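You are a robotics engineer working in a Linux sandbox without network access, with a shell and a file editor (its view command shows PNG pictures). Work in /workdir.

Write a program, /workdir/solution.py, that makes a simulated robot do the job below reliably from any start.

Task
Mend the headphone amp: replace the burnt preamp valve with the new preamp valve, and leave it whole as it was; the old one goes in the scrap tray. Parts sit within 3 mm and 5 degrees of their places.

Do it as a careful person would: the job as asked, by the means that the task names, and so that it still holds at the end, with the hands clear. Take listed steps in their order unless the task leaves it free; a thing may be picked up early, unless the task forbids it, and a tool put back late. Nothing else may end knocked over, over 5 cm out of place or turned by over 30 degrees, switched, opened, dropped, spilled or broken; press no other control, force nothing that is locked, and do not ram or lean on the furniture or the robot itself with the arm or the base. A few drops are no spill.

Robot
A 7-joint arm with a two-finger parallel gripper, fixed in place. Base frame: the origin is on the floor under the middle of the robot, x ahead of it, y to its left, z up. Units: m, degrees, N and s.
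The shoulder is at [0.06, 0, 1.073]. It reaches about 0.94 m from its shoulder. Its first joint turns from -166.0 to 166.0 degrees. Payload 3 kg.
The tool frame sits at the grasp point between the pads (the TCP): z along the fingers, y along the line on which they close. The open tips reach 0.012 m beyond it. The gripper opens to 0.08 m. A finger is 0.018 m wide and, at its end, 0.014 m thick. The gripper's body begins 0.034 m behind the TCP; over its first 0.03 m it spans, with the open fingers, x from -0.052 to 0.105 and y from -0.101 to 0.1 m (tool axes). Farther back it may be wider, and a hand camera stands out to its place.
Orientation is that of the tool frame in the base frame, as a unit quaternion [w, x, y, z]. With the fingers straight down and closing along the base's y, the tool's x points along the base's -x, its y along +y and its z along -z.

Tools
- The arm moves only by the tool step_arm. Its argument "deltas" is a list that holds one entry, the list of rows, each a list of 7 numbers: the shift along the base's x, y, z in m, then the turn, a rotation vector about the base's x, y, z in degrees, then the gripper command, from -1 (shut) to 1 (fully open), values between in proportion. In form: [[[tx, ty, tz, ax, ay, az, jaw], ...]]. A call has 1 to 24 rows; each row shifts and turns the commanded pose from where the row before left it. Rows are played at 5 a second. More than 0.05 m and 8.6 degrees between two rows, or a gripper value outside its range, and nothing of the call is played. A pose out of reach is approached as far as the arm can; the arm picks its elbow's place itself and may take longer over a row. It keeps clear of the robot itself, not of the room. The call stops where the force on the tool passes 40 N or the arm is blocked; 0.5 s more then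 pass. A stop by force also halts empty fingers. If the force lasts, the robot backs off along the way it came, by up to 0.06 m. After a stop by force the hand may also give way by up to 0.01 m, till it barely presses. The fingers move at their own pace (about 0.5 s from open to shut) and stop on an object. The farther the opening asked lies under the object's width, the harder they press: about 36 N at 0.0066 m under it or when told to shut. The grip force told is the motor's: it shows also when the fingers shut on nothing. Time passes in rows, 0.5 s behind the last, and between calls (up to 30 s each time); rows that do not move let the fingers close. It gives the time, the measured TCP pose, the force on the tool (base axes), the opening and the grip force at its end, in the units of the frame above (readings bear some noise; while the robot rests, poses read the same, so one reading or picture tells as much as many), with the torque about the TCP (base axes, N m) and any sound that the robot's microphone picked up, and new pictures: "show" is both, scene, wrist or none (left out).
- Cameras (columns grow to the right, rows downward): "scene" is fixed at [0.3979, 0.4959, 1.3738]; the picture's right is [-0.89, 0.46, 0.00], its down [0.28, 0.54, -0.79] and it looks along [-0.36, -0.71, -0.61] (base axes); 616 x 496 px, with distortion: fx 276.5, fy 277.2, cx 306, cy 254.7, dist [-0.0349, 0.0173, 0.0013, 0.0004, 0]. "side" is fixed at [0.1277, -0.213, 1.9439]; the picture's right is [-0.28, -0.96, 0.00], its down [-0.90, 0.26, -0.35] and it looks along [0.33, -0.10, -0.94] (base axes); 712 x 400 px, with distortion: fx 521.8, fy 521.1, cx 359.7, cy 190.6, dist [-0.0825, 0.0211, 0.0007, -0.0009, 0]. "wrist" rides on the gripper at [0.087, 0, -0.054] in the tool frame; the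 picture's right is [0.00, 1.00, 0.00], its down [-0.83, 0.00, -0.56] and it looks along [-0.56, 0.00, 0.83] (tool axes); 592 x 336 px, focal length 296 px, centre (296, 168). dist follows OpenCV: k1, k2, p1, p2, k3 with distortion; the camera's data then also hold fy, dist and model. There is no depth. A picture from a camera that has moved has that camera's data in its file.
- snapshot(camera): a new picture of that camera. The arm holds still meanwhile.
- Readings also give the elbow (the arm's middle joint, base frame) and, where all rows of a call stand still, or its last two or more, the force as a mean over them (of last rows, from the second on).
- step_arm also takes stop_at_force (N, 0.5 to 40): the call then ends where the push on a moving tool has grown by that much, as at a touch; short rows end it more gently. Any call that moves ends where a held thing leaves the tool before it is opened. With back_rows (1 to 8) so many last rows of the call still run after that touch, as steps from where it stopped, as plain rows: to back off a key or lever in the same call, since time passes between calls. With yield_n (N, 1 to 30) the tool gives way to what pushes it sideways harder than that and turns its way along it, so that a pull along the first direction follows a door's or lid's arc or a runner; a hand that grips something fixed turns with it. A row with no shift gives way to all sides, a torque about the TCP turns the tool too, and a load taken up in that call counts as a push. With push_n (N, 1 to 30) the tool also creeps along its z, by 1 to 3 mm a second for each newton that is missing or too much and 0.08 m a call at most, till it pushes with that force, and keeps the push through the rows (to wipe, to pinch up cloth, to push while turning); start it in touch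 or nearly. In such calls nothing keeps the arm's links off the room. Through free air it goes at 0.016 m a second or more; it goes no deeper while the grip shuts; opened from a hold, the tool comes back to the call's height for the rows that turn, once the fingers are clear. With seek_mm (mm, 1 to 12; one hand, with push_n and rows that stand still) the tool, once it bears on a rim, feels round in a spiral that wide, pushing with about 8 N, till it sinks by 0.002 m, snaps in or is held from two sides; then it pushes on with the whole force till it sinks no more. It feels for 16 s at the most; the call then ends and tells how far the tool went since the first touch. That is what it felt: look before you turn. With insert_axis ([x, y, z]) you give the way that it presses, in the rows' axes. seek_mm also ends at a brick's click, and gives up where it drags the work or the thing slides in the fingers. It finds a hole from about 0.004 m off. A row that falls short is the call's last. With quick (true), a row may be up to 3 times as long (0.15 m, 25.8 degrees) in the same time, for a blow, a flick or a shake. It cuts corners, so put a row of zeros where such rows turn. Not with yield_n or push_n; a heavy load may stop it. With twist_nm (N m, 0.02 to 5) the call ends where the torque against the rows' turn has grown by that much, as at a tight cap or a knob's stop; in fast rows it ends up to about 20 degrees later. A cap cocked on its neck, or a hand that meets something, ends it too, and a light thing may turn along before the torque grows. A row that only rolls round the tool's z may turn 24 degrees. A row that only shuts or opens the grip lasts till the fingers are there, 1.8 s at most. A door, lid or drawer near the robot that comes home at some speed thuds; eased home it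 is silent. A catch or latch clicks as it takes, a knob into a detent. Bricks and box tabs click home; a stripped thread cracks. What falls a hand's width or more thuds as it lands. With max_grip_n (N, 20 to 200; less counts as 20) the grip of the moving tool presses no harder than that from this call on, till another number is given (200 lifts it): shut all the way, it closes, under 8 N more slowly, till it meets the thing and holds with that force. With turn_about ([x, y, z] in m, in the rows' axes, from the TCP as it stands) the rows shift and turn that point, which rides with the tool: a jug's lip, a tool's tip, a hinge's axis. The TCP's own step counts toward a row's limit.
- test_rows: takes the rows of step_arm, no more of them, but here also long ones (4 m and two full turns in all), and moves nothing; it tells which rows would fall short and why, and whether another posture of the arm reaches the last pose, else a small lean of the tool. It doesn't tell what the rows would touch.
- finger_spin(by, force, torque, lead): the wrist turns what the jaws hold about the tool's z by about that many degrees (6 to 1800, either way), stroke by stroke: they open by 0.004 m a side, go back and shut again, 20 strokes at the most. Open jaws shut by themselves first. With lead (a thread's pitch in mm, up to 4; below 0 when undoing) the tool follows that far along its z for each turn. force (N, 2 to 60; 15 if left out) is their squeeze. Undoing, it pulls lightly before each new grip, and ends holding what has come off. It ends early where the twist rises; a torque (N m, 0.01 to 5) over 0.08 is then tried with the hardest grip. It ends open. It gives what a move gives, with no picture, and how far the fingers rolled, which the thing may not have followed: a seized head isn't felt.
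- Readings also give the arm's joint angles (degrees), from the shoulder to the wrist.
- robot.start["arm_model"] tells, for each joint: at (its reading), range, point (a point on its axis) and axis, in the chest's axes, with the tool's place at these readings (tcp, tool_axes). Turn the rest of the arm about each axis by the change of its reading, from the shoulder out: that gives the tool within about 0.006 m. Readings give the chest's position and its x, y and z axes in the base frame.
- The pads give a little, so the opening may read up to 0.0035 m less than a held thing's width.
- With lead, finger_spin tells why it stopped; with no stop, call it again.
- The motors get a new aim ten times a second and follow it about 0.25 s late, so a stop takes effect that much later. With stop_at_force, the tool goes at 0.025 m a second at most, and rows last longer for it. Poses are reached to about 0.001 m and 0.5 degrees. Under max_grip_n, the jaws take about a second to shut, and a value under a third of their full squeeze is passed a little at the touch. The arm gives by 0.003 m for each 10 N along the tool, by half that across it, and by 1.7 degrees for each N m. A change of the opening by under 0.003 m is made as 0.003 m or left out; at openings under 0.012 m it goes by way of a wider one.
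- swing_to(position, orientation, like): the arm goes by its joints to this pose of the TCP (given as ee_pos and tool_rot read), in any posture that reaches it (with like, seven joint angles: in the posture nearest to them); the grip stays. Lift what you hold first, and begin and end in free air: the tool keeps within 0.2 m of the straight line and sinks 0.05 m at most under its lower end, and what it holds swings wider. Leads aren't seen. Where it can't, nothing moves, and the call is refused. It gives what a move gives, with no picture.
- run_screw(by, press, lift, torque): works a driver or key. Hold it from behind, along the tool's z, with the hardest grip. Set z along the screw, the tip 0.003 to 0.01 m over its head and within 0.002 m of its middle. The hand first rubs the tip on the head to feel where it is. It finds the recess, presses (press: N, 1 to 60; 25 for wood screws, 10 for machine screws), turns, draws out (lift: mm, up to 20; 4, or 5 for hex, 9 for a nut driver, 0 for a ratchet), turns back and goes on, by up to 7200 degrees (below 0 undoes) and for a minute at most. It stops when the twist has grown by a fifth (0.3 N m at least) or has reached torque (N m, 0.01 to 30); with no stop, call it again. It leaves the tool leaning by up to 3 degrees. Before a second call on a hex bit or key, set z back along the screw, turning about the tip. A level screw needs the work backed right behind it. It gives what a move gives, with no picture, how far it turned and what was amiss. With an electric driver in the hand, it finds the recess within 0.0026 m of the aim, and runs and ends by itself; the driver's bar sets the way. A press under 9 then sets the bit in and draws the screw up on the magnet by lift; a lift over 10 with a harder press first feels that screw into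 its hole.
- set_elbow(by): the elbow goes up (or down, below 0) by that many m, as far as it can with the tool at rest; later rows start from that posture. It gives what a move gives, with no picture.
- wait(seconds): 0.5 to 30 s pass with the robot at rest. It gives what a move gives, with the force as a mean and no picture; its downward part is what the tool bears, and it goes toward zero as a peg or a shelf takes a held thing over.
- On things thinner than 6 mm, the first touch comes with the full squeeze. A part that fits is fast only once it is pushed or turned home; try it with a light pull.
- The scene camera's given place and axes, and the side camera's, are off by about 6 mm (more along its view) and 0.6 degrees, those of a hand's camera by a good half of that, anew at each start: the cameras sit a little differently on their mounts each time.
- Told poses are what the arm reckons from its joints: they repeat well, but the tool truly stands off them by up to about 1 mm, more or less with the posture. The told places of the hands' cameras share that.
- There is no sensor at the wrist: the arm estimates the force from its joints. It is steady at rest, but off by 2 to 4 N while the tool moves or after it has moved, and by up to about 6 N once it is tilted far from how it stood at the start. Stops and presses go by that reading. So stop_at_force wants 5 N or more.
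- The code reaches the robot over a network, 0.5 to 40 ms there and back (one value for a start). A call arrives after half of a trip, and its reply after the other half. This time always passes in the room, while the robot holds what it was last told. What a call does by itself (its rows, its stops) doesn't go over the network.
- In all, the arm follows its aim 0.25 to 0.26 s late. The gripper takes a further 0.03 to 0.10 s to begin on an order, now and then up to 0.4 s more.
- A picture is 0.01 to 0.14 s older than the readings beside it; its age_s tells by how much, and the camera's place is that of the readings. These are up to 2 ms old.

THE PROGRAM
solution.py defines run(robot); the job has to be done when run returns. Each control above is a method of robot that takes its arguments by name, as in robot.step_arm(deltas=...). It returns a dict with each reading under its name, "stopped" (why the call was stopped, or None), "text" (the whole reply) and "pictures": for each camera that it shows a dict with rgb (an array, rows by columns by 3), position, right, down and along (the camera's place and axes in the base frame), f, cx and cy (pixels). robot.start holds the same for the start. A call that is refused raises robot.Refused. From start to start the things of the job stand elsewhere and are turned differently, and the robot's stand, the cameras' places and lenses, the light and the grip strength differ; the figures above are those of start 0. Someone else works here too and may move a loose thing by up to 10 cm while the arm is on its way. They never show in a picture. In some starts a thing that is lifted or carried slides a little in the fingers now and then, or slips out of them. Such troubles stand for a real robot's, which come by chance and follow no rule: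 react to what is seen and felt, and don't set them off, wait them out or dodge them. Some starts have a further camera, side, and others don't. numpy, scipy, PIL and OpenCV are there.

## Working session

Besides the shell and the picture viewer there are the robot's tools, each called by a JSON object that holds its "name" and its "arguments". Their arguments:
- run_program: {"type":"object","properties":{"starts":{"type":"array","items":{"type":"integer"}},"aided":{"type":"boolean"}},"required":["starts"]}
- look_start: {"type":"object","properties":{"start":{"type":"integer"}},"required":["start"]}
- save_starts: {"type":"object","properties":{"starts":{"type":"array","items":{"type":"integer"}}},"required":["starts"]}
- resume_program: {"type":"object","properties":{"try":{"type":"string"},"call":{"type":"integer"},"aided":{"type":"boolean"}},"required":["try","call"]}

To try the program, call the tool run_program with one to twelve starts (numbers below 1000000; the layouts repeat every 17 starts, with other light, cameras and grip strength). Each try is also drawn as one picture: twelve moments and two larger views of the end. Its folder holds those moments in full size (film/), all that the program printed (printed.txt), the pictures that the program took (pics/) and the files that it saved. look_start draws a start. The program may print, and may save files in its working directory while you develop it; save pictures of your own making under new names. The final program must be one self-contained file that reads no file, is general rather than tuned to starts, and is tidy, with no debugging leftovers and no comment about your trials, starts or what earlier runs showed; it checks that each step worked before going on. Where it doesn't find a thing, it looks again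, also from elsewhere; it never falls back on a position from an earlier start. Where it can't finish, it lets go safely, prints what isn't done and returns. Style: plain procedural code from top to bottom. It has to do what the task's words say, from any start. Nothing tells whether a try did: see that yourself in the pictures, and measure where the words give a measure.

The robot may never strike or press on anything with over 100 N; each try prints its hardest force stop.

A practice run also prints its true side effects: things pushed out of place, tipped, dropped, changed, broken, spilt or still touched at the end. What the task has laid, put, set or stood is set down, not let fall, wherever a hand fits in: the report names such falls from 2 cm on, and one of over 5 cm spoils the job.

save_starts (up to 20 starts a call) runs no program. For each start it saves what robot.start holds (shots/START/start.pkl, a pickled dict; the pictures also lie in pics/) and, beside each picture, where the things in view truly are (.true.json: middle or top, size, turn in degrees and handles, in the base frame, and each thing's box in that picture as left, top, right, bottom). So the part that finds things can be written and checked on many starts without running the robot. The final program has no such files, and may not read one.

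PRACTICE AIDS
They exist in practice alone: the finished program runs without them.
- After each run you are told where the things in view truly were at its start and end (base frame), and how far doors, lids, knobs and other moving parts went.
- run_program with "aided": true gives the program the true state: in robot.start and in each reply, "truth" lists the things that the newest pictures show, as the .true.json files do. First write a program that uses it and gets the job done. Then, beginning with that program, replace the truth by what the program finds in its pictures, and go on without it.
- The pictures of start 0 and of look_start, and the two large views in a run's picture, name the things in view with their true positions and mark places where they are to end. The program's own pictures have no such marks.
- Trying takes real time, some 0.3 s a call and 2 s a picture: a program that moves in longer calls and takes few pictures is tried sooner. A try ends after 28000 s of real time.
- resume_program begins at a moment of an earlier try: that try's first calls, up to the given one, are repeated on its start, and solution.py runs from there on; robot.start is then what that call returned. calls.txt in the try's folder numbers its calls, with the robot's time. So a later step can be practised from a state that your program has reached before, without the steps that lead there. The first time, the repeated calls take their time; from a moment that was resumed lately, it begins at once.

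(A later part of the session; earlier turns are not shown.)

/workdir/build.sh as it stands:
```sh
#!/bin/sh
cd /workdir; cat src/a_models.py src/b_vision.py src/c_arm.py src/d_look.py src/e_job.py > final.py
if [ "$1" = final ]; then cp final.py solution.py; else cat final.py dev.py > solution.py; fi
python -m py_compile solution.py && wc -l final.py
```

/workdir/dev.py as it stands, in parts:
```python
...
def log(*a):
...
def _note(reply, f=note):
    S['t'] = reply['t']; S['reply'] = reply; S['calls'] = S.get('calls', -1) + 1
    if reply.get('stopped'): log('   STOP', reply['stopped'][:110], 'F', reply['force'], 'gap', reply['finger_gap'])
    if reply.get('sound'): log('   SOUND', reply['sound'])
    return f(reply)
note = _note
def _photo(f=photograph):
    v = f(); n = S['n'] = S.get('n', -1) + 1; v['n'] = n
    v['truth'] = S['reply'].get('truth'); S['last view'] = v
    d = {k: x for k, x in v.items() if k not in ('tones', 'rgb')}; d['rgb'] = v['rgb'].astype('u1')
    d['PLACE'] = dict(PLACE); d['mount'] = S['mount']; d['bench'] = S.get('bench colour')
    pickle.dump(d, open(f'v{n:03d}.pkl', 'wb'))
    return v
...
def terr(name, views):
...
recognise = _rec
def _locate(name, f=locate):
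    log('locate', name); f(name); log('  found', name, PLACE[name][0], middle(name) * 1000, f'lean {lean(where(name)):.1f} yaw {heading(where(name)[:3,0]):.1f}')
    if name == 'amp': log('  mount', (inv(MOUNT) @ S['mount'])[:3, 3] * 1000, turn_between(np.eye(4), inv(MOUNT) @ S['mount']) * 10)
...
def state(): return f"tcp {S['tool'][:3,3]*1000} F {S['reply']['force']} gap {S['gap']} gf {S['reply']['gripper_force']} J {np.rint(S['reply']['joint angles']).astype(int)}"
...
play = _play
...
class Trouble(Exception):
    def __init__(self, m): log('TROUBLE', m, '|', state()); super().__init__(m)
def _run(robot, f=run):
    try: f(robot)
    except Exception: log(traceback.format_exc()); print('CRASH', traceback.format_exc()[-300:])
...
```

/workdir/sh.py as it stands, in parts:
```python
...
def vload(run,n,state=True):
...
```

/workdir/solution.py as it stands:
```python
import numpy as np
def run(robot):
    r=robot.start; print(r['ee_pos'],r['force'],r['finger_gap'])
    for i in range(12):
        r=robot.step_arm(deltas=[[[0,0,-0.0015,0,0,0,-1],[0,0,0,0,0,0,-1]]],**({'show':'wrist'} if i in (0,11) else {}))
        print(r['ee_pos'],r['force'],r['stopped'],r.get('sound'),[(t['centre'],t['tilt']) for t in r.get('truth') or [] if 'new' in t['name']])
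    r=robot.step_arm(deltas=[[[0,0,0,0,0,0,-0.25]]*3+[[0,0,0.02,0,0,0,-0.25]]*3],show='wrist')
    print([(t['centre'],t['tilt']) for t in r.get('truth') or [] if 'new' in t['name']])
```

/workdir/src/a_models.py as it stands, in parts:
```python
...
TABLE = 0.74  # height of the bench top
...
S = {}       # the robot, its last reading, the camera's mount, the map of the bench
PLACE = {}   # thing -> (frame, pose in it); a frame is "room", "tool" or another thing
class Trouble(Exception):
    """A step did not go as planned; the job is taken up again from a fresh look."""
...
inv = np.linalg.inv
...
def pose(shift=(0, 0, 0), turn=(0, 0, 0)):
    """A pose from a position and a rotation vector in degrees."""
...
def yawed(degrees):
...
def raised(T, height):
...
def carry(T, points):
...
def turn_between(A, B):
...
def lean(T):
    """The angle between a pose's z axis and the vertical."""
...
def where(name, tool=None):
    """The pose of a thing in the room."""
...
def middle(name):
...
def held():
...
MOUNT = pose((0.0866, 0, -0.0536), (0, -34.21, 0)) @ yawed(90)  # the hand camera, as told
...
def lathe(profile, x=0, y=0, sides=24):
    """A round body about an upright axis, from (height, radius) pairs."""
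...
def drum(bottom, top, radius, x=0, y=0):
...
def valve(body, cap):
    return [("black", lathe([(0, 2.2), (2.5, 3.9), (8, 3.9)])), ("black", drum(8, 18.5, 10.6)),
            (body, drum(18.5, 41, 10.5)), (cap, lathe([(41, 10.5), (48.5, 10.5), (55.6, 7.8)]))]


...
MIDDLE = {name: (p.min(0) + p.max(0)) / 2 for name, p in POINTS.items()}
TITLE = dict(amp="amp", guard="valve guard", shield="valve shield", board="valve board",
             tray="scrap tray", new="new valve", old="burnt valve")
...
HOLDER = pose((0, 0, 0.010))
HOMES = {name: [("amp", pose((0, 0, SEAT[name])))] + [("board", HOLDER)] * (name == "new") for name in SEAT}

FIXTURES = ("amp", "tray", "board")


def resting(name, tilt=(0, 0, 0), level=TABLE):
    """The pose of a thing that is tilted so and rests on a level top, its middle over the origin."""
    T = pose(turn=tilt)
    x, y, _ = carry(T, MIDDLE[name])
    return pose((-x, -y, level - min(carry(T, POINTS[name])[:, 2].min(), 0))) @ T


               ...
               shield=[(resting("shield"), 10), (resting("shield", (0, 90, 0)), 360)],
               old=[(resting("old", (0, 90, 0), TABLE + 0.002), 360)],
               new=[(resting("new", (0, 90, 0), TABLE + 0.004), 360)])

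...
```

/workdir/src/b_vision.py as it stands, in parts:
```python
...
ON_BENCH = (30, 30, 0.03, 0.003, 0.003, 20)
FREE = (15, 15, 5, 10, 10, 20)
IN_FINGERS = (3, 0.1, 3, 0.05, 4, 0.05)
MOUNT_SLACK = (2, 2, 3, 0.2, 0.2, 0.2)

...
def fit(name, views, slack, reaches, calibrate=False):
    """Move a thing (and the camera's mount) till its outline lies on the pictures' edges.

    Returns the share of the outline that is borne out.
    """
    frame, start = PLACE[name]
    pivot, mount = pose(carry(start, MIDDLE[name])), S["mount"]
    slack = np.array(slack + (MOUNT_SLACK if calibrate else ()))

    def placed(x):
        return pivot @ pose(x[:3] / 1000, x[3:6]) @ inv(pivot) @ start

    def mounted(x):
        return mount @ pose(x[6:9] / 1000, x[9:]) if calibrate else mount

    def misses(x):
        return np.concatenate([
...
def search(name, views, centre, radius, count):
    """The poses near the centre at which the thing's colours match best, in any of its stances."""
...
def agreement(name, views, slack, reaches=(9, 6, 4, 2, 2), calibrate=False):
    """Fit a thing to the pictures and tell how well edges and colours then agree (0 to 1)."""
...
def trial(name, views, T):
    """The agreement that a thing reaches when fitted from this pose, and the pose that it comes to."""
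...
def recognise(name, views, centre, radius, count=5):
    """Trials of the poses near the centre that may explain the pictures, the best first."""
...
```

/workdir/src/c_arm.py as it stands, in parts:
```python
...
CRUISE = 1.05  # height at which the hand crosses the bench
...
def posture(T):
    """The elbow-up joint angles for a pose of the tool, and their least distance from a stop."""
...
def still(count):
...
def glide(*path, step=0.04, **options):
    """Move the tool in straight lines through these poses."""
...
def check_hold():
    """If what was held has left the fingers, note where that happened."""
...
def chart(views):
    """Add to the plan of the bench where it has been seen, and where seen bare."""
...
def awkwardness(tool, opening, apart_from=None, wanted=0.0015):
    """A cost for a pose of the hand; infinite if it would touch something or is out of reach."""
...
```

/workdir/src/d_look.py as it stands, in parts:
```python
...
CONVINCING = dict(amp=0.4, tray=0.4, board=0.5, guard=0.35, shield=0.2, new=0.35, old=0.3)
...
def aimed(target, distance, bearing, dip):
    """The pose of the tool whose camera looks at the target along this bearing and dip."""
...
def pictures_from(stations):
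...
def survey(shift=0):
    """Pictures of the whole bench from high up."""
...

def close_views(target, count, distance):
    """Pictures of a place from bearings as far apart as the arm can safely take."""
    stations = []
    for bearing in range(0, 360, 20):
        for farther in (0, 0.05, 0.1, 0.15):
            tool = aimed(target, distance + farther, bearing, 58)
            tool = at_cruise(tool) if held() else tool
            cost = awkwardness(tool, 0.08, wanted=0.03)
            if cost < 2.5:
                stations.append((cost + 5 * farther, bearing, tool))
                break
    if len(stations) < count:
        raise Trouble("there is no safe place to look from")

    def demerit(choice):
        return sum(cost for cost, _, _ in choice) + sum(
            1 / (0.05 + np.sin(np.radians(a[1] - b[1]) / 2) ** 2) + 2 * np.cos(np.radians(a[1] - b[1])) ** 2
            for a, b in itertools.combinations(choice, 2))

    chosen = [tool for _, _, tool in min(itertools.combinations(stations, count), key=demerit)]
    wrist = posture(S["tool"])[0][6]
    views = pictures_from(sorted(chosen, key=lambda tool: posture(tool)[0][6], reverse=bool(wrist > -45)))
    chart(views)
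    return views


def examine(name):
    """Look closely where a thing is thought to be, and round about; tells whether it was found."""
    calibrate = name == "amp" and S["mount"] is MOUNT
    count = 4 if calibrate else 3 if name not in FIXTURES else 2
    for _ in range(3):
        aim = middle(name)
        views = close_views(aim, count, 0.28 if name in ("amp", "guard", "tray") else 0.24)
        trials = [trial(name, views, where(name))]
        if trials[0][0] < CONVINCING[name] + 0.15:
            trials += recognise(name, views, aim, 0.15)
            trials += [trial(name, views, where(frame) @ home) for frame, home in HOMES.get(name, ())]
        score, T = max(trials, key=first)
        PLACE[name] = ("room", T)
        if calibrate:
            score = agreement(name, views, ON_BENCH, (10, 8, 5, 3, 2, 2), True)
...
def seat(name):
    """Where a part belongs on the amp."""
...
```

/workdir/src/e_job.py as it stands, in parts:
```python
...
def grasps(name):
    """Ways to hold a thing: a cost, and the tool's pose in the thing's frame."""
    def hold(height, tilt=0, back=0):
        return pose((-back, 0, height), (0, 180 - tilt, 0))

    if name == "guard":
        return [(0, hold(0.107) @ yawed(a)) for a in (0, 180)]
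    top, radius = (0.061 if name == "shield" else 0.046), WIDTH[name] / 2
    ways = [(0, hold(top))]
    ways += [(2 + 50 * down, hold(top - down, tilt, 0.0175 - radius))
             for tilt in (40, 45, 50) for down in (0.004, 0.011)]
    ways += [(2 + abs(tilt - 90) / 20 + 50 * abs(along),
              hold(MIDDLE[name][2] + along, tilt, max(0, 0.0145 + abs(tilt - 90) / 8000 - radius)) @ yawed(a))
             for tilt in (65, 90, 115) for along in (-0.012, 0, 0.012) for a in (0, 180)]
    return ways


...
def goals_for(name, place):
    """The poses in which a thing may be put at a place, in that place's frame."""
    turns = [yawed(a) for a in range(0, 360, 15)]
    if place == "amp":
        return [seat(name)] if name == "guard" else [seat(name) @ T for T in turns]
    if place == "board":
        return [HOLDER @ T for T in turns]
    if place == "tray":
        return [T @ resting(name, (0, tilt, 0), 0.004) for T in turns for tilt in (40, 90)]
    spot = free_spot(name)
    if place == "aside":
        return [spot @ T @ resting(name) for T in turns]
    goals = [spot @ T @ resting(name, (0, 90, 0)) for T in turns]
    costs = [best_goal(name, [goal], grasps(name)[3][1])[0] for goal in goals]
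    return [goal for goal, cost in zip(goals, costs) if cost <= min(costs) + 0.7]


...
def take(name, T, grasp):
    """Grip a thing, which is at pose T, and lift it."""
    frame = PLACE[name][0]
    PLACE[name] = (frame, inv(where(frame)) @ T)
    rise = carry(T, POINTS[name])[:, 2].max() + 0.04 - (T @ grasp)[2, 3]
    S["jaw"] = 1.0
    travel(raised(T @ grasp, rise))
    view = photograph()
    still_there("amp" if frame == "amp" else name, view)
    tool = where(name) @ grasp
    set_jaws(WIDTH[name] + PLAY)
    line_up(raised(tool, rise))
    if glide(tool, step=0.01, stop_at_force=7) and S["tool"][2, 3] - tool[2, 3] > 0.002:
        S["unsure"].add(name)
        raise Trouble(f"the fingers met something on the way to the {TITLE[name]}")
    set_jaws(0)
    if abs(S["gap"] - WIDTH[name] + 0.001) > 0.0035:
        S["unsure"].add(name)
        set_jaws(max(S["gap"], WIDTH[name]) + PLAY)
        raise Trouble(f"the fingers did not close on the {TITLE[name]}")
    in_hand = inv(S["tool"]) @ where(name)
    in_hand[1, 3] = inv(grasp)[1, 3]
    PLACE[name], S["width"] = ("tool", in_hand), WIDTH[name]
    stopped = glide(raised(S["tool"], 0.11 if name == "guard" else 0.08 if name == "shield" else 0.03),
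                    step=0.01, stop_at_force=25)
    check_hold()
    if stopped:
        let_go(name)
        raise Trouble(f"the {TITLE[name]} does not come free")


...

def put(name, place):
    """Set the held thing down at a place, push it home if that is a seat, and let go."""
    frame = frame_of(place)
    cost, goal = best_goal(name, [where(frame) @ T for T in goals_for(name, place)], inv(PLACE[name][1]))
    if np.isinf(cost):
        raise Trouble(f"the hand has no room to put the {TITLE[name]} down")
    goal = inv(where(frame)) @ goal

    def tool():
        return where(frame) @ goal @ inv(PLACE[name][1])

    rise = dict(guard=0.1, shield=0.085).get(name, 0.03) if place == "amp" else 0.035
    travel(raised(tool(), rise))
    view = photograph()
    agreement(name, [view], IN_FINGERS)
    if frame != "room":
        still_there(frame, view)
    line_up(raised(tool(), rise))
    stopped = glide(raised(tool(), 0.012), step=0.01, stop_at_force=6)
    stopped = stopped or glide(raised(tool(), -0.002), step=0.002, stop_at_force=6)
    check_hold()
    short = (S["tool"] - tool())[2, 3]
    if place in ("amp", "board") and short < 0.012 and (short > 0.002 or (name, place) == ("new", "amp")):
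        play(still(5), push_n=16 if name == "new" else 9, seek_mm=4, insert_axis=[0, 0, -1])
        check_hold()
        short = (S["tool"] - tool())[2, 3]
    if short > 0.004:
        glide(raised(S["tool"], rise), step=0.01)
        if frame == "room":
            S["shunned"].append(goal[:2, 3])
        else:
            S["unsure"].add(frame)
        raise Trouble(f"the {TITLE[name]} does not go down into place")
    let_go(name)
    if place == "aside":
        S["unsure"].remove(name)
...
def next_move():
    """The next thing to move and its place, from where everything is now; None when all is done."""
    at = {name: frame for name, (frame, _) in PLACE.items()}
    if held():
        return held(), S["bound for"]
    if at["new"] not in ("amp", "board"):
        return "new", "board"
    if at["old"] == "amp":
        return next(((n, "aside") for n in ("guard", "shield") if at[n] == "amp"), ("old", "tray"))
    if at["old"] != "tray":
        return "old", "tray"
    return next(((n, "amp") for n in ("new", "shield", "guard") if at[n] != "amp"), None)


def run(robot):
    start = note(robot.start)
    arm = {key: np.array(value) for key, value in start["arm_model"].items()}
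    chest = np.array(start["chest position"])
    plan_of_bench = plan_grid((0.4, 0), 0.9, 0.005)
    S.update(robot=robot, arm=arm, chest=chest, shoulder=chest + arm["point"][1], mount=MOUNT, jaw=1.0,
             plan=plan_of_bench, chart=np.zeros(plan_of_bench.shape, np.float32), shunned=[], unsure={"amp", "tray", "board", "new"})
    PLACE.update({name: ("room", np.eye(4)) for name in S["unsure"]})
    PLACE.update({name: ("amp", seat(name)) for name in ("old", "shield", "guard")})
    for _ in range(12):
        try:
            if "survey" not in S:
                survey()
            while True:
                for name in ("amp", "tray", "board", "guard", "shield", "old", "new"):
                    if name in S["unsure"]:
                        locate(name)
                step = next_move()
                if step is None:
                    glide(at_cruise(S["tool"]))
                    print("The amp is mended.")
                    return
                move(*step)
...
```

```bash
cd /workdir && python - <<'EOF'
s=open('src/a_models.py').read()
s=s.replace('''drum(8, 18.5, 10.6)),
            (body, drum(18.5, 41, 10.5)), (cap, lathe([(41, 10.5), (48.5, 10.5), (55.6, 7.8)]))]''','''drum(8, 18.1, 10.6)),
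            (body, drum(18.1, 40.7, 10.2)), (cap, lathe([(40.7, 10.2), (48.5, 10.2), (55.5, 7.5)]))]''')
s=s.replace('''def resting(name, tilt=(0, 0, 0), level=TABLE):''','''def resting(name, tilt=(0, 0, 0), level=TABLE):''')
s=s.replace('''               old=[(resting("old", (0, 90, 0), TABLE + 0.002), 360)],
               new=[(resting("new", (0, 90, 0), TABLE + 0.004), 360)])''','''               **{name: [(resting(name, (0, 90, 0), TABLE + level), 360) for level in (0.003, 0.05)]
                  for name in ("old", "new")})''')
open('src/a_models.py','w').write(s)

s=open('src/d_look.py').read()
a=s.index('def close_views')
s=s[:a]+'''def close_views(target, count, distance):
    """Pictures of a place from bearings far apart; with no distance given, from cruising height."""
    stations = []
    for bearing in range(0, 360, 20):
        highest = (CRUISE + 0.055 - target[2]) / np.sin(np.radians(60))
        for far in np.linspace(distance, highest, 4) if distance and not held() else [highest]:
            tool = aimed(target, far, bearing, 60)
            cost = awkwardness(tool, 0.08, wanted=0.03)
            if cost < 2.5:
                stations.append((cost + 5 * far, bearing, tool))
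                break
    if len(stations) < count:
        raise Trouble("there is no safe place to look from")

    def demerit(choice):
        apart = np.radians([a[1] - b[1] for a, b in itertools.combinations(choice, 2)])
        return sum(map(first, choice)) + np.sum(1 / (0.05 + np.sin(apart / 2) ** 2) + 2 * np.cos(apart) ** 2)

    chosen = [tool for _, _, tool in min(itertools.combinations(stations, count), key=demerit)]
    wrist = posture(S["tool"])[0][6]
    views = pictures_from(sorted(chosen, key=lambda tool: posture(tool)[0][6], reverse=bool(wrist > -45)))
    chart(views)
    return views


def calibrate(views):
    """Find how the camera sits on the hand, from pictures of the amp from afar and from near."""
    if agreement("amp", views, ON_BENCH, (9, 7, 5, 3, 2, 2), True) > CONVINCING["amp"]:
        views = views + close_views(middle("amp"), 4, 0.23)
        if agreement("amp", views, ON_BENCH, (5, 3, 2, 2, 2), True) > CONVINCING["amp"]:
            return True
    S["mount"] = MOUNT
    return False


def examine(name, trusted):
    """Look where a thing is thought to be, and round about; tells whether it was found.

    The hand only goes low for a look at a place where the thing has been seen.
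    """
    uncalibrated = S["mount"] is MOUNT
    for _ in range(3):
        aim = middle(name)
        views = close_views(aim, 2 if name in FIXTURES and not uncalibrated else 3,
                            0.24 if trusted and name not in FIXTURES else None)
        trials = [trial(name, views, where(name))]
        if trials[0][0] < CONVINCING[name] + 0.12:
            trials += [trial(name, views, where(frame) @ home) for frame, home in HOMES.get(name, ())]
            trials += recognise(name, views, aim, 0.16)
        score, T = max(trials, key=first)
        PLACE[name] = ("room", T)
        centred = np.linalg.norm(middle(name) - aim) < 0.05
        if centred and uncalibrated:
            return calibrate(views)
        if score < CONVINCING[name] * (1 if centred else 0.4):
            return False
        if centred and (trusted or name in FIXTURES):
            return True
        trusted = score > CONVINCING[name]
    return False


def guesses(name):
    """Where to look for a thing, and whether that is a place of the job: near first, then everywhere."""
    known = bool(PLACE[name][1][:3, 3].any())
    if known:
        yield where(name), True
    elif name == "new":
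        yield recognise(name, S["survey"], middle("board"), 0.16)[0][1], True
    tried = []
    for shift in (None, 12, -12)[known:]:
        if shift is not None:
            survey(shift)
        found = recognise(name, S["survey"], S["shoulder"] + (0.45, 0, 0), 0.8, 8)
        for score, T in found:
            if score > found[0][0] / 2 and all(np.linalg.norm((T - F)[:3, 3]) > 0.08 for F in tried):
                tried.append(T)
                yield T, False


def sits(name, home):
    """Whether a part is at this pose, but for turns that leave it looking the same."""
    off = inv(home) @ where(name)
    twist = np.degrees(abs(off[1, 0])) if name == "guard" else 0
    return np.linalg.norm(carry(off, MIDDLE[name]) - MIDDLE[name]) < 0.002 and max(lean(off), twist) < 3.5


def locate(name):
    """Find a thing afresh, and note what it sits on or in."""
    before = PLACE[name]
    for T, trusted in guesses(name):
        PLACE[name] = ("room", T)
        if examine(name, trusted):
            break
    else:
        PLACE[name] = before
        raise Trouble(f"the {TITLE[name]} is not to be found")
    S["unsure"].remove(name)
    for frame, home in HOMES.get(name, ()):
        if sits(name, where(frame) @ home):
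            PLACE[name] = (frame, home)
    if name == "old" and (np.abs(carry(inv(where("tray")), middle(name))) < (0.048, 0.043, 0.035)).all():
        PLACE[name] = ("tray", inv(where("tray")) @ where(name))


def still_there(name, view):
    """Check a thing against a last picture before the hand goes down, and refine its place."""
    before = PLACE[name]
    score = agreement(name, [view], ON_BENCH, (6, 4, 2, 2))
    if score < 0.7 * CONVINCING[name] or np.linalg.norm((PLACE[name][1] - before[1])[:3, 3]) > 0.005:
        PLACE[name] = before
        S["unsure"] |= {name, before[0]} - {"room"}
        raise Trouble(f"the {TITLE[name]} is not where it was")


def check_in_fingers(name, view):
    """Take a new pose for the held thing if that explains the picture clearly better."""
    before = PLACE[name]
    unmoved = agreement(name, [view], FIRM, (2,))
    slid = agreement(name, [view], IN_FINGERS, (24, 9, 6, 4, 2, 2))
    if slid < 1.25 * unmoved:
        PLACE[name] = before
'''
open('src/d_look.py','w').write(s)

s=open('src/b_vision.py').read()
s=s.replace("IN_FINGERS = (3, 0.1, 3, 0.05, 4, 0.05)\n","IN_FINGERS = (0.2, 0.02, 0.6, 0.01, 0.4, 0.01)\nFIRM = (0.03, 0.03, 0.03, 0.01, 0.01, 0.01)\n")
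open('src/b_vision.py','w').write(s)

s=open('src/e_job.py').read()
s=s.replace('''    still_there("amp" if frame == "amp" else name, view)''','''    still_there(frame if frame in ("amp", "board") else name, view)''')
s=s.replace("    agreement(name, [view], IN_FINGERS)\n","    check_in_fingers(name, view)\n")
a=s.index('    short = (S["tool"] - tool())[2, 3]'); b=s.index('        glide(raised(S["tool"], rise), step=0.01)')
s=s[:a]+'''    if place in ("amp", "board"):
        push_home(tool(), 22 if (name, place) == ("new", "amp") else 8)
    if (S["tool"] - tool())[2, 3] > 0.004:
'''+s[b:]
s=s.replace('''def put(name, place):''','''def push_home(tool, force):
    """Push the held part straight down into its seat; if it bears on the rim, feel for the hole."""
    for attempt in range(3):
        short = (S["tool"] - tool)[2, 3]
        if short > 0.012 or (short < 0.0015 and (attempt or force < 10)):
            break
        if attempt == 1 and short > 0.0055:
            play(still(5), push_n=9, seek_mm=4, insert_axis=[0, 0, -1])
        glide(raised(S["tool"], -short - force / 1100), step=0.002, stop_at_force=force + 3 * attempt)
        check_hold()


def put(name, place):''')
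s=s.replace('''        return [seat(name)] if name == "guard" else [seat(name) @ T for T in turns]''','''        return [HOMES[name][0][1] @ T for T in (turns[:1] if name == "guard" else turns)]''')
s=s.replace('''("amp", seat(name)) for name in''','''HOMES[name][0] for name in''')
s=s.replace('''    if at["new"] not in ("amp", "board"):''','''    if lean(where("new")) > 30:''')
open('src/e_job.py','w').write(s)
s=open('dev.py').read()
s=s.replace("    def __init__(self, m): log('TROUBLE', m, '|', state()); super().__init__(m)","""    def __init__(self, m):
        log('TROUBLE', m[:60], '|', state()); super().__init__(m); S['nt'] = S.get('nt', 0) + 1
        if S['nt'] > 4 or S['t'] > 1000: raise RuntimeError('too many')""")
s=s.replace("    if reply.get('stopped'): log('   STOP', reply['stopped'][:110], 'F', reply['force'], 'gap', reply['finger_gap'])",
"    if reply.get('stopped'): log('   STOP', reply['stopped'][:110].replace('the force on the tool changed by as much as was asked','touch').split('; the comm')[0], 'z', reply['ee_pos'][2], 'F', reply['force'], 'gap', reply['finger_gap'])")
s=s.replace("def _photo(f=photograph):\n    v = f(); n = S['n'] = S.get('n', -1) + 1; v['n'] = n","def _photo(f=photograph):\n    v = f(); n = S['n'] = S.get('n', -1) + 1; v['n'] = n\n    if S['t'] > 1100: raise RuntimeError('too long')")
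open('dev.py','w').write(s)
EOF
./build.sh; cat > t3.py <<'EOF'
exec(open('sh.py').read())
R='runs/008_start3'
for ns in [(17,18,19),(36,37,38),(49,50,51),(59,60,61)]:
    V=[vload(R,n) for n in ns]; fit('board',V,ON_BENCH,(3,2,2)); H=where('board')@HOLDER; a,T=trial('new',V,H); print(round(a,2),(carry(inv(H)@T,MIDDLE['new'])-MIDDLE['new'])*1000,lean(T))
for n,name in ((16,'new'),(21,'guard'),(23,'shield'),(25,'old'),(30,'new'),(40,'new')):
    v=vload(R,n); b=PLACE[name]; out=[]
    for dz,dx,ry in ((0,0,0),(.001,0,0),(.002,0,0),(.005,0,0),(-.005,0,0),(-.01,0,0),(0,0,6),(0,.003,0)):
        PLACE[name]=('tool',pose((dx,0,dz),(0,ry,0))@b[1]); u=agreement(name,[v],FIRM,(2,)); a=agreement(name,[v],IN_FINGERS,(24,9,6,4,2,2)); d=PLACE[name][1]@inv(b[1])
        out.append(f"{u:.2f}>{a:.2f} ({d[0,3]*1000:.1f} {d[2,3]*1000:.1f} {turn_between(np.eye(4),d)[1]:.1f})")
    print(name,*out,sep=' | ')
EOF
python t3.py
```

```text
1119 final.py
0.5 [-0.51 -0.16 -0.35] 0.17437766007441063
0.52 [-0.18 -0.46 -0.7 ] 0.38989443530524975
0.5 [-0.22  0.73 -0.61] 0.30950799750363767
0.51 [ 0.19 -0.   -0.46] 0.12861230419157413
new | 0.48>0.63 (0.3 -0.9 -0.7) | 0.17>0.63 (0.3 -0.9 -0.6) | 0.25>0.61 (0.2 -0.8 -0.6) | 0.20>0.55 (-0.0 -0.5 -0.4) | 0.20>0.64 (0.6 -1.2 -1.0) | 0.06>0.16 (0.3 -7.2 -0.1) | 0.35>0.39 (0.3 -0.7 5.3) | 0.21>0.49 (2.2 -2.2 -0.1)
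guard | 0.67>0.67 (0.1 -0.4 -0.2) | 0.57>0.67 (0.1 -0.4 -0.1) | 0.34>0.67 (0.0 -0.4 -0.1) | 0.19>0.67 (-0.0 -0.3 -0.1) | 0.12>0.67 (0.1 -0.4 -0.2) | 0.15>0.18 (0.1 -13.7 -0.2) | 0.29>0.63 (5.1 -0.2 0.2) | 0.65>0.65 (3.0 -0.4 -0.1)
shield | 0.70>0.71 (0.1 -0.4 -0.0) | 0.25>0.71 (0.1 -0.4 0.0) | 0.28>0.71 (0.1 -0.4 0.0) | 0.19>0.71 (-0.0 -0.3 0.1) | 0.22>0.71 (0.3 -0.6 -0.1) | 0.30>0.43 (-0.2 -10.6 0.2) | 0.08>0.34 (0.0 1.1 5.4) | 0.17>0.65 (1.6 -1.3 0.4)
old | 0.64>0.66 (-0.0 -0.3 0.2) | 0.28>0.65 (-0.1 -0.2 0.3) | 0.29>0.66 (-0.2 -0.1 0.3) | 0.21>0.68 (-0.5 0.2 0.5) | 0.27>0.69 (0.5 -0.8 -0.2) | 0.15>0.67 (1.1 -1.3 -0.5) | 0.39>0.40 (0.1 -0.1 4.7) | 0.21>0.66 (2.7 -2.6 -1.0)
new | 0.55>0.69 (-0.1 -0.5 0.5) | 0.36>0.70 (-0.2 -0.4 0.5) | 0.28>0.71 (-0.3 -0.3 0.6) | 0.21>0.68 (-0.7 0.1 0.9) | 0.22>0.68 (0.4 -1.0 0.1) | 0.15>0.25 (-0.7 -16.2 0.7) | 0.34>0.40 (0.1 -0.4 4.6) | 0.19>0.65 (2.7 -2.9 -0.7)
new | 0.48>0.68 (-0.1 -0.6 0.3) | 0.37>0.68 (-0.2 -0.5 0.4) | 0.25>0.67 (-0.3 -0.4 0.5) | 0.18>0.69 (-0.6 -0.0 0.7) | 0.15>0.69 (0.5 -1.1 -0.0) | 0.17>0.22 (-0.7 -16.3 0.8) | 0.32>0.38 (-0.3 -2.4 5.7) | 0.17>0.67 (2.7 -2.9 -0.9)
```

```bash
cd /workdir && python - <<'EOF'
s=open('src/d_look.py').read()
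a=s.index('def check_in_fingers')
s=s[:a]+'''def check_in_fingers(name, view):
    """Find how the held thing sits in the fingers: as it was gripped, or slid down or swung round."""
    gripped = PLACE[name][1]
    down = -view["tool"][2, :3]
    trials = []
    for drop, swing in itertools.product((0, 0.005, 0.01, 0.015), (0, -4, 4, -8, 8, -14, 14)):
        PLACE[name] = ("tool", pose(down * (drop, 0, drop), (0, swing, 0)) @ gripped)
        score = agreement(name, [view], IN_FINGERS)
        trials.append((score - 0.05 * bool(swing) - 0.03 * bool(drop), PLACE[name]))
        if score > CONVINCING[name] + 0.22:
            break
    PLACE[name] = max(trials, key=first)[1]
'''
open('src/d_look.py','w').write(s)
s=open('src/b_vision.py').read()
s=s.replace("FIRM = (0.03, 0.03, 0.03, 0.01, 0.01, 0.01)\n","")
open('src/b_vision.py','w').write(s)
s=open('dev.py').read()
s=s.replace("def _locate(","""def _cif(name, view, f=check_in_fingers):
    b = PLACE[name][1]; S['quiet'] = True; f(name, view); a = PLACE[name]; sc = agreement(name, [view], (.001,) * 6, (2,)); PLACE[name] = a; S['quiet'] = False; d = a[1] @ inv(b)
    log('  in hand', name, view['n'], f'{sc:.2f}', d[:3, 3] * 1000, f'{turn_between(np.eye(4), d)[1]:.1f}', terr(name, [view]))
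check_in_fingers = _cif
def _locate(""")
open('dev.py','w').write(s)
EOF
./build.sh
```

```text
1123 final.py
```

{"name": "run_program", "arguments": {"starts": [3,0,1,2], "aided": true}}

```text
start 3: the program ran to its end; ended at 454 s after 265 calls; force stops 0; side effects: none; picture: runs/011_start3/film.png
truly, at the start (base frame, m): headphone amp middle [0.47, -0.503, 0.786], turned -103.0 degrees; valve shield middle [0.45, -0.498, 0.823], turned -103.0 degrees; valve guard middle [0.45, -0.498, 0.845], turned -103.0 degrees; power valve middle [0.462, -0.447, 0.829], turned -103.0 degrees; power valve middle [0.439, -0.549, 0.829], turned -103.0 degrees; new preamp valve middle [0.5, -0.252, 0.758], turned -43.0 degrees; burnt preamp valve middle [0.45, -0.498, 0.821], turned -103.0 degrees; scrap tray inside top [0.553, -0.12, 0.744], turned -91.0 degrees; valve board middle [0.535, -0.239, 0.749], turned -92.0 degrees; scrap tray middle [0.553, -0.12, 0.752], turned -91.0 degrees
truly, at the end (base frame, m): headphone amp middle [0.47, -0.503, 0.786], turned -103.0 degrees; valve shield middle [0.451, -0.498, 0.823], turned -117.0 degrees; valve guard middle [0.451, -0.499, 0.845], turned -103.0 degrees; power valve middle [0.462, -0.447, 0.829], turned -103.0 degrees; power valve middle [0.439, -0.549, 0.829], turned -103.0 degrees; new preamp valve middle [0.45, -0.498, 0.821], turned -82.0 degrees; burnt preamp valve middle [0.551, -0.125, 0.754], turned 14.0 degrees; scrap tray inside top [0.553, -0.12, 0.744], turned -91.0 degrees; valve board middle [0.535, -0.238, 0.749], turned -93.0 degrees
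truly, parts that move: kitchen scale tare button slides from 0 (shut) to 2 (open) mm: -0 at the start, -0 to -0 on the way, -0 at the end; toaster browning dial turns from 0 (shut) to 250 (open) degrees: 100 at the start, 100 to 100 on the way, 100 at the end; toaster lever slides from 0 (shut) to 76 (open) mm: -0 at the start, -0 to -0 on the way, -0 at the end; toaster cancel button slides from 0 (shut) to 2 (open) mm: -0 at the start, -0 to -0 on the way, -0 at the end
The amp is mended.

start 0: the program ran to its end; ended at 533 s after 293 calls; force stops 0; side effects: none; picture: runs/011_start0/film.png
truly, at the start (base frame, m): headphone amp middle [0.478, -0.61, 0.786], turned -132.0 degrees; valve shield middle [0.463, -0.596, 0.823], turned -132.0 degrees; valve guard middle [0.463, -0.596, 0.845], turned -132.0 degrees; power valve middle [0.497, -0.558, 0.829], turned -132.0 degrees; power valve middle [0.428, -0.635, 0.829], turned -132.0 degrees; new preamp valve middle [0.569, -0.161, 0.758], turned 12.0 degrees; scrap tray inside top [0.559, -0.051, 0.744], turned -89.0 degrees
truly, at the end (base frame, m): headphone amp middle [0.478, -0.61, 0.786], turned -132.0 degrees; valve shield middle [0.462, -0.597, 0.823], turned 17.0 degrees; valve guard middle [0.462, -0.597, 0.845], turned -132.0 degrees; power valve middle [0.497, -0.558, 0.829], turned -132.0 degrees; power valve middle [0.428, -0.635, 0.829], turned -132.0 degrees; new preamp valve middle [0.463, -0.596, 0.821], turned 125.0 degrees; burnt preamp valve middle [0.562, -0.048, 0.754], turned 0.0 degrees; scrap tray inside top [0.56, -0.051, 0.744], turned -89.0 degrees; teal band t-shirt middle [0.813, -0.621, 0.772], its own corners (two of the hem, then the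 upper outer ends) [[0.734, -0.625, 0.741], [0.806, -0.617, 0.741], [0.862, -0.719, 0.741], [0.758, -0.544, 0.741]], the middle of its top edge [0.897, -0.643, 0.745], 21% lying open
truly, parts that move: kitchen scale tare button slides from 0 (shut) to 2 (open) mm: -0 at the start, -0 to -0 on the way, -0 at the end; toaster browning dial turns from 0 (shut) to 250 (open) degrees: 100 at the start, 100 to 100 on the way, 100 at the end; toaster cancel button slides from 0 (shut) to 2 (open) mm: -0 at the start, -0 to -0 on the way, -0 at the end; heated propagator warmth selector turns from 0 (shut) to 150 (open) degrees: 0 at the start, 0 to 0 on the way, 0 at the end; heated propagator lamp switch turns from 0 (shut) to 48 (open) degrees: -0 at the start, -0 to -0 on the way, -0 at the end
Looking again: the valve guard is not where it was.
The amp is mended.

start 1: the program ran to its end; ended at 463 s after 262 calls; force stops 0; side effects: none; picture: runs/011_start1/film.png
truly, at the start (base frame, m): headphone amp middle [0.804, 0.12, 0.786], turned -93.0 degrees; valve shield middle [0.783, 0.121, 0.823], turned -93.0 degrees; valve guard middle [0.783, 0.121, 0.845], turned -93.0 degrees; power valve middle [0.786, 0.173, 0.829], turned -93.0 degrees; power valve middle [0.78, 0.069, 0.829], turned -93.0 degrees; new preamp valve middle [0.5, 0.488, 0.758], turned 58.0 degrees; burnt preamp valve middle [0.783, 0.121, 0.821], turned -93.0 degrees; scrap tray inside top [0.412, 0.552, 0.744], turned -43.0 degrees; valve board middle [0.514, 0.452, 0.749], turned -41.0 degrees
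truly, at the end (base frame, m): headphone amp middle [0.804, 0.12, 0.786], turned -93.0 degrees; valve shield middle [0.783, 0.121, 0.823], turned 86.0 degrees; valve guard middle [0.784, 0.121, 0.845], turned -93.0 degrees; power valve middle [0.786, 0.173, 0.829], turned -93.0 degrees; power valve middle [0.78, 0.069, 0.829], turned -93.0 degrees; new preamp valve middle [0.784, 0.121, 0.821], turned 148.0 degrees; burnt preamp valve middle [0.409, 0.552, 0.754], turned 42.0 degrees; scrap tray inside top [0.412, 0.552, 0.744], turned -43.0 degrees; teal band t-shirt middle [1.014, 0.348, 0.772], its own corners (two of the hem, then the upper outer ends) [[0.961, 0.289, 0.741], [1.006, 0.346, 0.741], [1.118, 0.313, 0.741], [0.921, 0.364, 0.741]], the middle of its top edge [1.089, 0.391, 0.745], 21% lying open
truly, parts that move: heated propagator lamp switch turns from 0 (shut) to 48 (open) degrees: -0 at the start, -0 to -0 on the way, -0 at the end; heated propagator warmth selector turns from 0 (shut) to 150 (open) degrees: 0 at the start, 0 to 0 on the way, 0 at the end; kitchen scale tare button slides from 0 (shut) to 2 (open) mm: -0 at the start, -0 to -0 on the way, -0 at the end
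The amp is mended.

start 2: the program ran to its end; ended at 531 s after 297 calls; force stops 0; side effects: none; picture: runs/011_start2/film.png
truly, at the start (base frame, m): headphone amp middle [0.693, 0.039, 0.786], turned -40.0 degrees; valve shield middle [0.68, 0.023, 0.823], turned -40.0 degrees; valve guard middle [0.68, 0.023, 0.845], turned -40.0 degrees; power valve middle [0.639, 0.057, 0.829], turned -40.0 degrees; power valve middle [0.72, -0.01, 0.829], turned -40.0 degrees; new preamp valve middle [0.588, 0.445, 0.756], turned 125.0 degrees; scrap tray inside top [0.457, 0.511, 0.744], turned -45.0 degrees; valve board middle [0.539, 0.417, 0.749], turned -45.0 degrees; scrap tray middle [0.457, 0.511, 0.752], turned -45.0 degrees
truly, at the end (base frame, m): headphone amp middle [0.693, 0.039, 0.786], turned -40.0 degrees; valve shield middle [0.679, 0.024, 0.823], turned -39.0 degrees; valve guard middle [0.679, 0.023, 0.845], turned -39.0 degrees; power valve middle [0.639, 0.057, 0.829], turned -40.0 degrees; power valve middle [0.72, -0.01, 0.829], turned -40.0 degrees; new preamp valve middle [0.681, 0.023, 0.821], turned -54.0 degrees; burnt preamp valve middle [0.452, 0.512, 0.754], turned -122.0 degrees; scrap tray inside top [0.457, 0.512, 0.744], turned -46.0 degrees; cress seedling middle [0.827, -0.333, 0.913], turned 125.0 degrees
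truly, parts that move: heated propagator lamp switch turns from 0 (shut) to 48 (open) degrees: -0 at the start, -0 to -0 on the way, -0 at the end; heated propagator warmth selector turns from 0 (shut) to 150 (open) degrees: 0 at the start, 0 to 0 on the way, 0 at the end; kitchen scale tare button slides from 0 (shut) to 2 (open) mm: -0 at the start, -0 to -0 on the way, -0 at the end
The amp is mended.
```

```bash
cd /workdir; awk '/take shield/{n++} n>=2' runs/011_start0/log.txt | cut -c1-170 | sed -E 's/stopped in row/row/' ; grep -h "STOP\|let go\|in hand" runs/011_start{1,2}/log.txt | cut -c15-120 | sed -E 's/stopped in row/row/; s/ +/ /g' | tail -32
```

```text
[ 372.7 c200] take shield
[ 380.1 c204]   agree shield [37] 0.58 col 0.46 moved [-0.4  0.3  0. ] [ 0.  -0.   0.9] err [-0.9 -0.5  0.3] lean 0.3/0
[ 391.1 c210]   lifted tcp [ 444.7 -405.3  880.5] F [-1.7, -1.9, -0.8] gap 0.0304 gf 27.9 J [-46  18  -1 126   0  36 -63]
[ 391.1 c210] put shield amp
[ 398.8 c214]   in hand shield 38 0.34 [ 0.2  0.  -0.7] -0.5 err [-0.4 -0.1  1. ] lean 0.5/0
[ 398.8 c214]   agree amp [38] 0.68 col 0.66 moved [-0.1  0.1  0. ] [ 0. -0. -0.] 
[ 407.4 c218]   let go shield foot [ 461.5 -597.1  790.6] tcp [ 461.1 -597.3  850.4] F [-2.2, -1.5, 3.4] gap 0.0304 gf 28.3 J [-57  45   1  84   0  50  60]
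[ 410.7 c220] locate shield
[ 428.6 c232]   agree shield [39, 40, 41] 0.64 col 0.57 moved [-0.3  0.2 -0.2] [0.2 0.2 3.4] err [-0.9  0.   0.4] lean 0.2/0
[ 428.6 c232]   found shield amp [ 461.9 -596.4  823.2] lean 0.0 yaw -132.0
[ 428.6 c232]   plan guard 1.5 0.0s [  0.   0. 107.] tilt 0 hand 0 [-36.  35.   0. 103.   0.  42.  23.]
[ 428.6 c232] take guard
[ 437.1 c236]   agree guard [42] 0.04 col 0.20 moved [ 5.1 -5.   0. ] [-0.   0.  -0.5] err [-50.5 -39.6   0.9] lean 0.3/0
[ 437.1 c236] TROUBLE the valve guard is not where it was | tcp [ 590.8 -385.8  891.5] F [-0.2, -1.2, 0.8] gap 0.0796 gf 0.0 J [-35  31  -1 103   1  46  23]
[ 437.1 c236] locate guard
[ 456.4 c248]   agree guard [43, 44, 45] 0.06 col 0.17 moved [ 1.2 -0.1  2.6] [-1.6 -0.4 -0.3] err [-54.3 -34.6   3.5] lean 1.6/0
[ 456.4 c248]   agree guard [43, 44, 45] 0.08 col 0.23 moved [-4.1  2.1  2. ] [-1.   1.7 -3.6] err [-188.1 -243.4   52.7] lean 2.0/0
[ 456.4 c248]   recognise guard [43, 44, 45] [(0.67, 646, -352, 795), (0.67, 646, -352, 795), (0.12, 609, -392, 778), (0.11, 592, -364, 777)]
[ 478.0 c260]   agree guard [46, 47, 48] 0.65 col 0.52 moved [ 0.  -0.1  0.5] [-0.  -0.1  0. ] err [-0.1 -1.1  0.7] lean 0.0/0
[ 478.0 c260]   found guard room [ 645.9 -352.1  795.7] lean 0.0 yaw 119.3
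[ 478.0 c260]   plan guard 1.5 0.0s [  0.   0. 107.] tilt 0 hand 0 [-31.  39.   0.  95.  -0.  45.  30.]
[ 478.0 c260] take guard
[ 483.7 c264]   agree guard [49] 0.52 col 0.54 moved [ 0.5 -0.1 -0. ] [-0.   0.   0.4] err [ 0.4 -1.3  0.6] lean 0.0/0
[ 496.2 c270]   lifted tcp [ 646.7 -352.4  957. ] F [-1.2, -1.8, -0.9] gap 0.0117 gf 28.9 J [-29  30  -2  93   1  57  29]
[ 496.2 c270] put guard amp
[ 503.1 c274]   in hand guard 50 0.79 [ 0.3  0.2 -0.1] -0.0 err [-0.8  0.3  0.2] lean 0.0/0
[ 503.1 c274]   agree amp [50] 0.59 col 0.67 moved [-0.5 -0.6  0. ] [ 0. -0.  0.] 
[ 510.9 c278]   let go guard foot [ 461.5 -597.1  790. ] tcp [ 462.1 -596.3  897.3] F [-0.5, -1.9, 1.7] gap 0.0117 gf 28.5 J [ -56   41    0   84    1   55 -105]
[ 513.6 c280] locate guard
[ 531.7 c292]   agree guard [51, 52, 53] 0.65 col 0.55 moved [ 0.  -0.5  0.3] [ 0.1 -0.   0. ] err [-0.4 -0.4  0.8] lean 0.1/0
[ 531.7 c292]   found guard amp [ 461.5 -597.   845.7] lean 0.0 yaw -132.0
[ 533.2 c293] end cpu 54
 STOP row 6: touch z 0.8442 F [0.7, 0.6, 3.3] gap 0.0196
 STOP row 9: touch z 0.8366 F [-0.3, -0.5, 2.4] gap 0.0196
 let go new foot [783.8 121.5 790.4] tcp [784. 121.7 836.6] F [-0.3, -0.5, 2.4] gap 0.0196 gf 32.1 J [ 
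 in hand shield 38 0.61 [ 0.2 -0.1 -0.2] -0.0 err [ 1. 0.4 -0.2] lean 0.1/0
 let go shield foot [783.5 121.2 789.8] tcp [783.2 121. 851. ] F [1.5, 0.8, 2.3] gap 0.0304 gf 32.3 J [1
 in hand guard 43 0.58 [-0.1 -0. 0.1] 0.1 err [-0.3 -0.4 0.4] lean 0.2/0
 let go guard foot [784.2 121.3 790.2] tcp [784. 120.5 897. ] F [-0.5, -0.5, 1.7] gap 0.0118 gf 32.3 J [
 in hand new 19 0.67 [-0. -0. -0.1] 0.2 err [0.2 0.5 0.8] lean 90.1/91
 STOP row 8: touch z 0.7576 F [0.4, 2.3, 2.5] gap 0.0192
 let go new foot [600.2 217.5 751.1] tcp [600.1 256.9 757.6] F [0.4, 2.3, 2.5] gap 0.0192 gf 27.5 J [ 16 
 in hand new 24 0.56 [ 0.5 -0. -0.2] -0.5 err [-0.2 -0. 0.2] lean 0.5/0
 STOP row 7: touch z 0.7929 F [1.0, 1.9, 2.1] gap 0.0192
 let go new foot [538.3 416.3 750.7] tcp [540.2 410.1 792.9] F [1.0, 1.9, 2.1] gap 0.0192 gf 27.0 J [ 28
 in hand guard 29 0.71 [ 0.4 -0.2 -0.5] -0.3 err [-0.2 0.3 0.1] lean 0.7/0
 STOP row 8: touch z 0.8472 F [0.0, 0.5, -0.9] gap 0.012
 let go guard foot [510.4 210. 740.6] tcp [510.4 210.4 847.2] F [0.0, 0.5, -0.9] gap 0.012 gf 25.2 J [ 2
 in hand shield 31 0.52 [-0. -0. -0.2] -0.0 err [-0.4 0.1 0.4] lean 0.2/0
 STOP row 7: touch z 0.8013 F [-0.7, 0.5, 2.4] gap 0.0306
 let go shield foot [634.6 259.8 740.6] tcp [634.5 260. 801.3] F [-0.7, 0.5, 2.4] gap 0.0306 gf 27.5 J [
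 in hand old 33 0.64 [ 0.1 -0. 0. ] 0.0 err [-0.2 0. 0. ] lean 40.1/40
 let go old foot [441. 521.3 745.5] tcp [466.6 505.9 780.6] F [1.6, 2.8, 4.8] gap 0.0195 gf 27.8 J [40 4
 in hand new 38 0.58 [-0.2 -0. 0.2] 0.7 err [-0.5 0.6 -0.2] lean 0.5/0
 STOP row 4: touch z 0.8449 F [-0.7, 0.4, 1.2] gap 0.0192
 STOP row 9: touch z 0.8367 F [0.4, 0.8, 2.0] gap 0.0192
 let go new foot [680.5 23.7 790.9] tcp [681.1 24.1 836.7] F [0.4, 0.8, 2.0] gap 0.0192 gf 28.5 J [ 1
 in hand shield 43 0.55 [-0.3 -0. -0.2] 0.0 err [-0.5 0.7 0.9] lean 0.2/0
 STOP row 5: touch z 0.8606 F [0.5, 0.7, 2.0] gap 0.0306
 STOP row 8: touch z 0.8515 F [1.1, -0.1, 2.8] gap 0.0306
 let go shield foot [679.5 24.5 790.6] tcp [679.4 24.7 851.5] F [1.1, -0.1, 2.8] gap 0.0306 gf 27.5 J [
 in hand guard 48 0.70 [ 0. -0.2 0.1] -0.3 err [0.4 0.8 0. ] lean 0.6/0
 STOP row 8: touch z 0.8976 F [-0.6, 0.5, -1.2] gap 0.012
 let go guard foot [679.3 24.1 790.5] tcp [680.1 23.6 897.6] F [-0.6, 0.5, -1.2] gap 0.012 gf 24.5 J [ 
```

```bash
cd /workdir && python - <<'EOF'
s=open('src/b_vision.py').read()
s=s.replace('''    slack = np.array(slack + (MOUNT_SLACK if calibrate else ()))
''','''    slack = np.array(slack + (MOUNT_SLACK if calibrate else ()), float)
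    if name in ROUND and lean(start) < 30:
        slack[5] = 0.01
''')
open('src/b_vision.py','w').write(s)
s=open('src/a_models.py').read()
s=s.replace('FIXTURES = ("amp", "tray", "board")\n','FIXTURES = ("amp", "tray", "board")\nROUND = ("shield", "old", "new")\n')
open('src/a_models.py','w').write(s)
s=open('src/d_look.py').read()
s=s.replace('''    before = PLACE[name]
    for T, trusted in guesses(name):''','''    before, across = PLACE[name], where(name)[:3, 0]
    for T, trusted in guesses(name):''')
s=s.replace('''    S["unsure"].remove(name)
    for frame, home''','''    S["unsure"].remove(name)
    if name == "guard" and where(name)[:3, 0] @ across < 0:
        PLACE[name] = ("room", where(name) @ yawed(180))
    for frame, home''')
open('src/d_look.py','w').write(s)
s=open('src/e_job.py').read()
s=s.replace('''    ways = [(0, hold(top))]
''','''    ways = [(0, yawed(a) @ hold(top)) for a in range(0, 360, 15 if name == "shield" else 360)]
''')
s=s.replace('''    if name == "guard":
        return [T]
''','''    if name == "guard" or (name == "shield" and lean(T) < 30):
        return [T]
''')
s=s.replace('''(turns[:1] if name == "guard" else turns)]''','''(turns if name == "new" else turns[:1])]''')
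s=s.replace('''    in_hand[1, 3] = inv(grasp)[1, 3]
''','''    in_hand[1, 3] = 0
''')
s=s.replace("grasps(name)[3][1]","grasps(name)[-22][1]")
open('src/e_job.py','w').write(s)
EOF
./build.sh; cat > summ.py <<'EOF'
import sys,glob,re
for d in sorted(glob.glob(f'/workdir/runs/{sys.argv[1]}_*'),key=lambda d:int(d.split('start')[-1])):
    L=open(d+'/log.txt').read().splitlines(); print('==',d.split('/')[-1],L[-1])
    low={}
    for i,l in enumerate(L):
        if re.search('TROUBLE|REFUSED|SOUND|Traceback|passed its limit|push t|left the|lying',l): print('  ',re.sub(' +',' ',l)[:150])
        m=re.search(r'in hand (\w+) (\d+) ([\d.]+) \[([^\]]*)\] (\S+)',l)
        if m:
            v=[float(x) for x in m[4].split()]
            if max(map(abs,v))>1.2 or abs(float(m[5]))>1.5 or float(m[3])<.35: print('  ',re.sub(' +',' ',l)[:150])
        m=re.search(r'plan (\w+) (\S+)',l)
        if m and float(m[2])>10: print('  ',re.sub(' +',' ',l)[:150])
EOF
```

```text
1128 final.py
```

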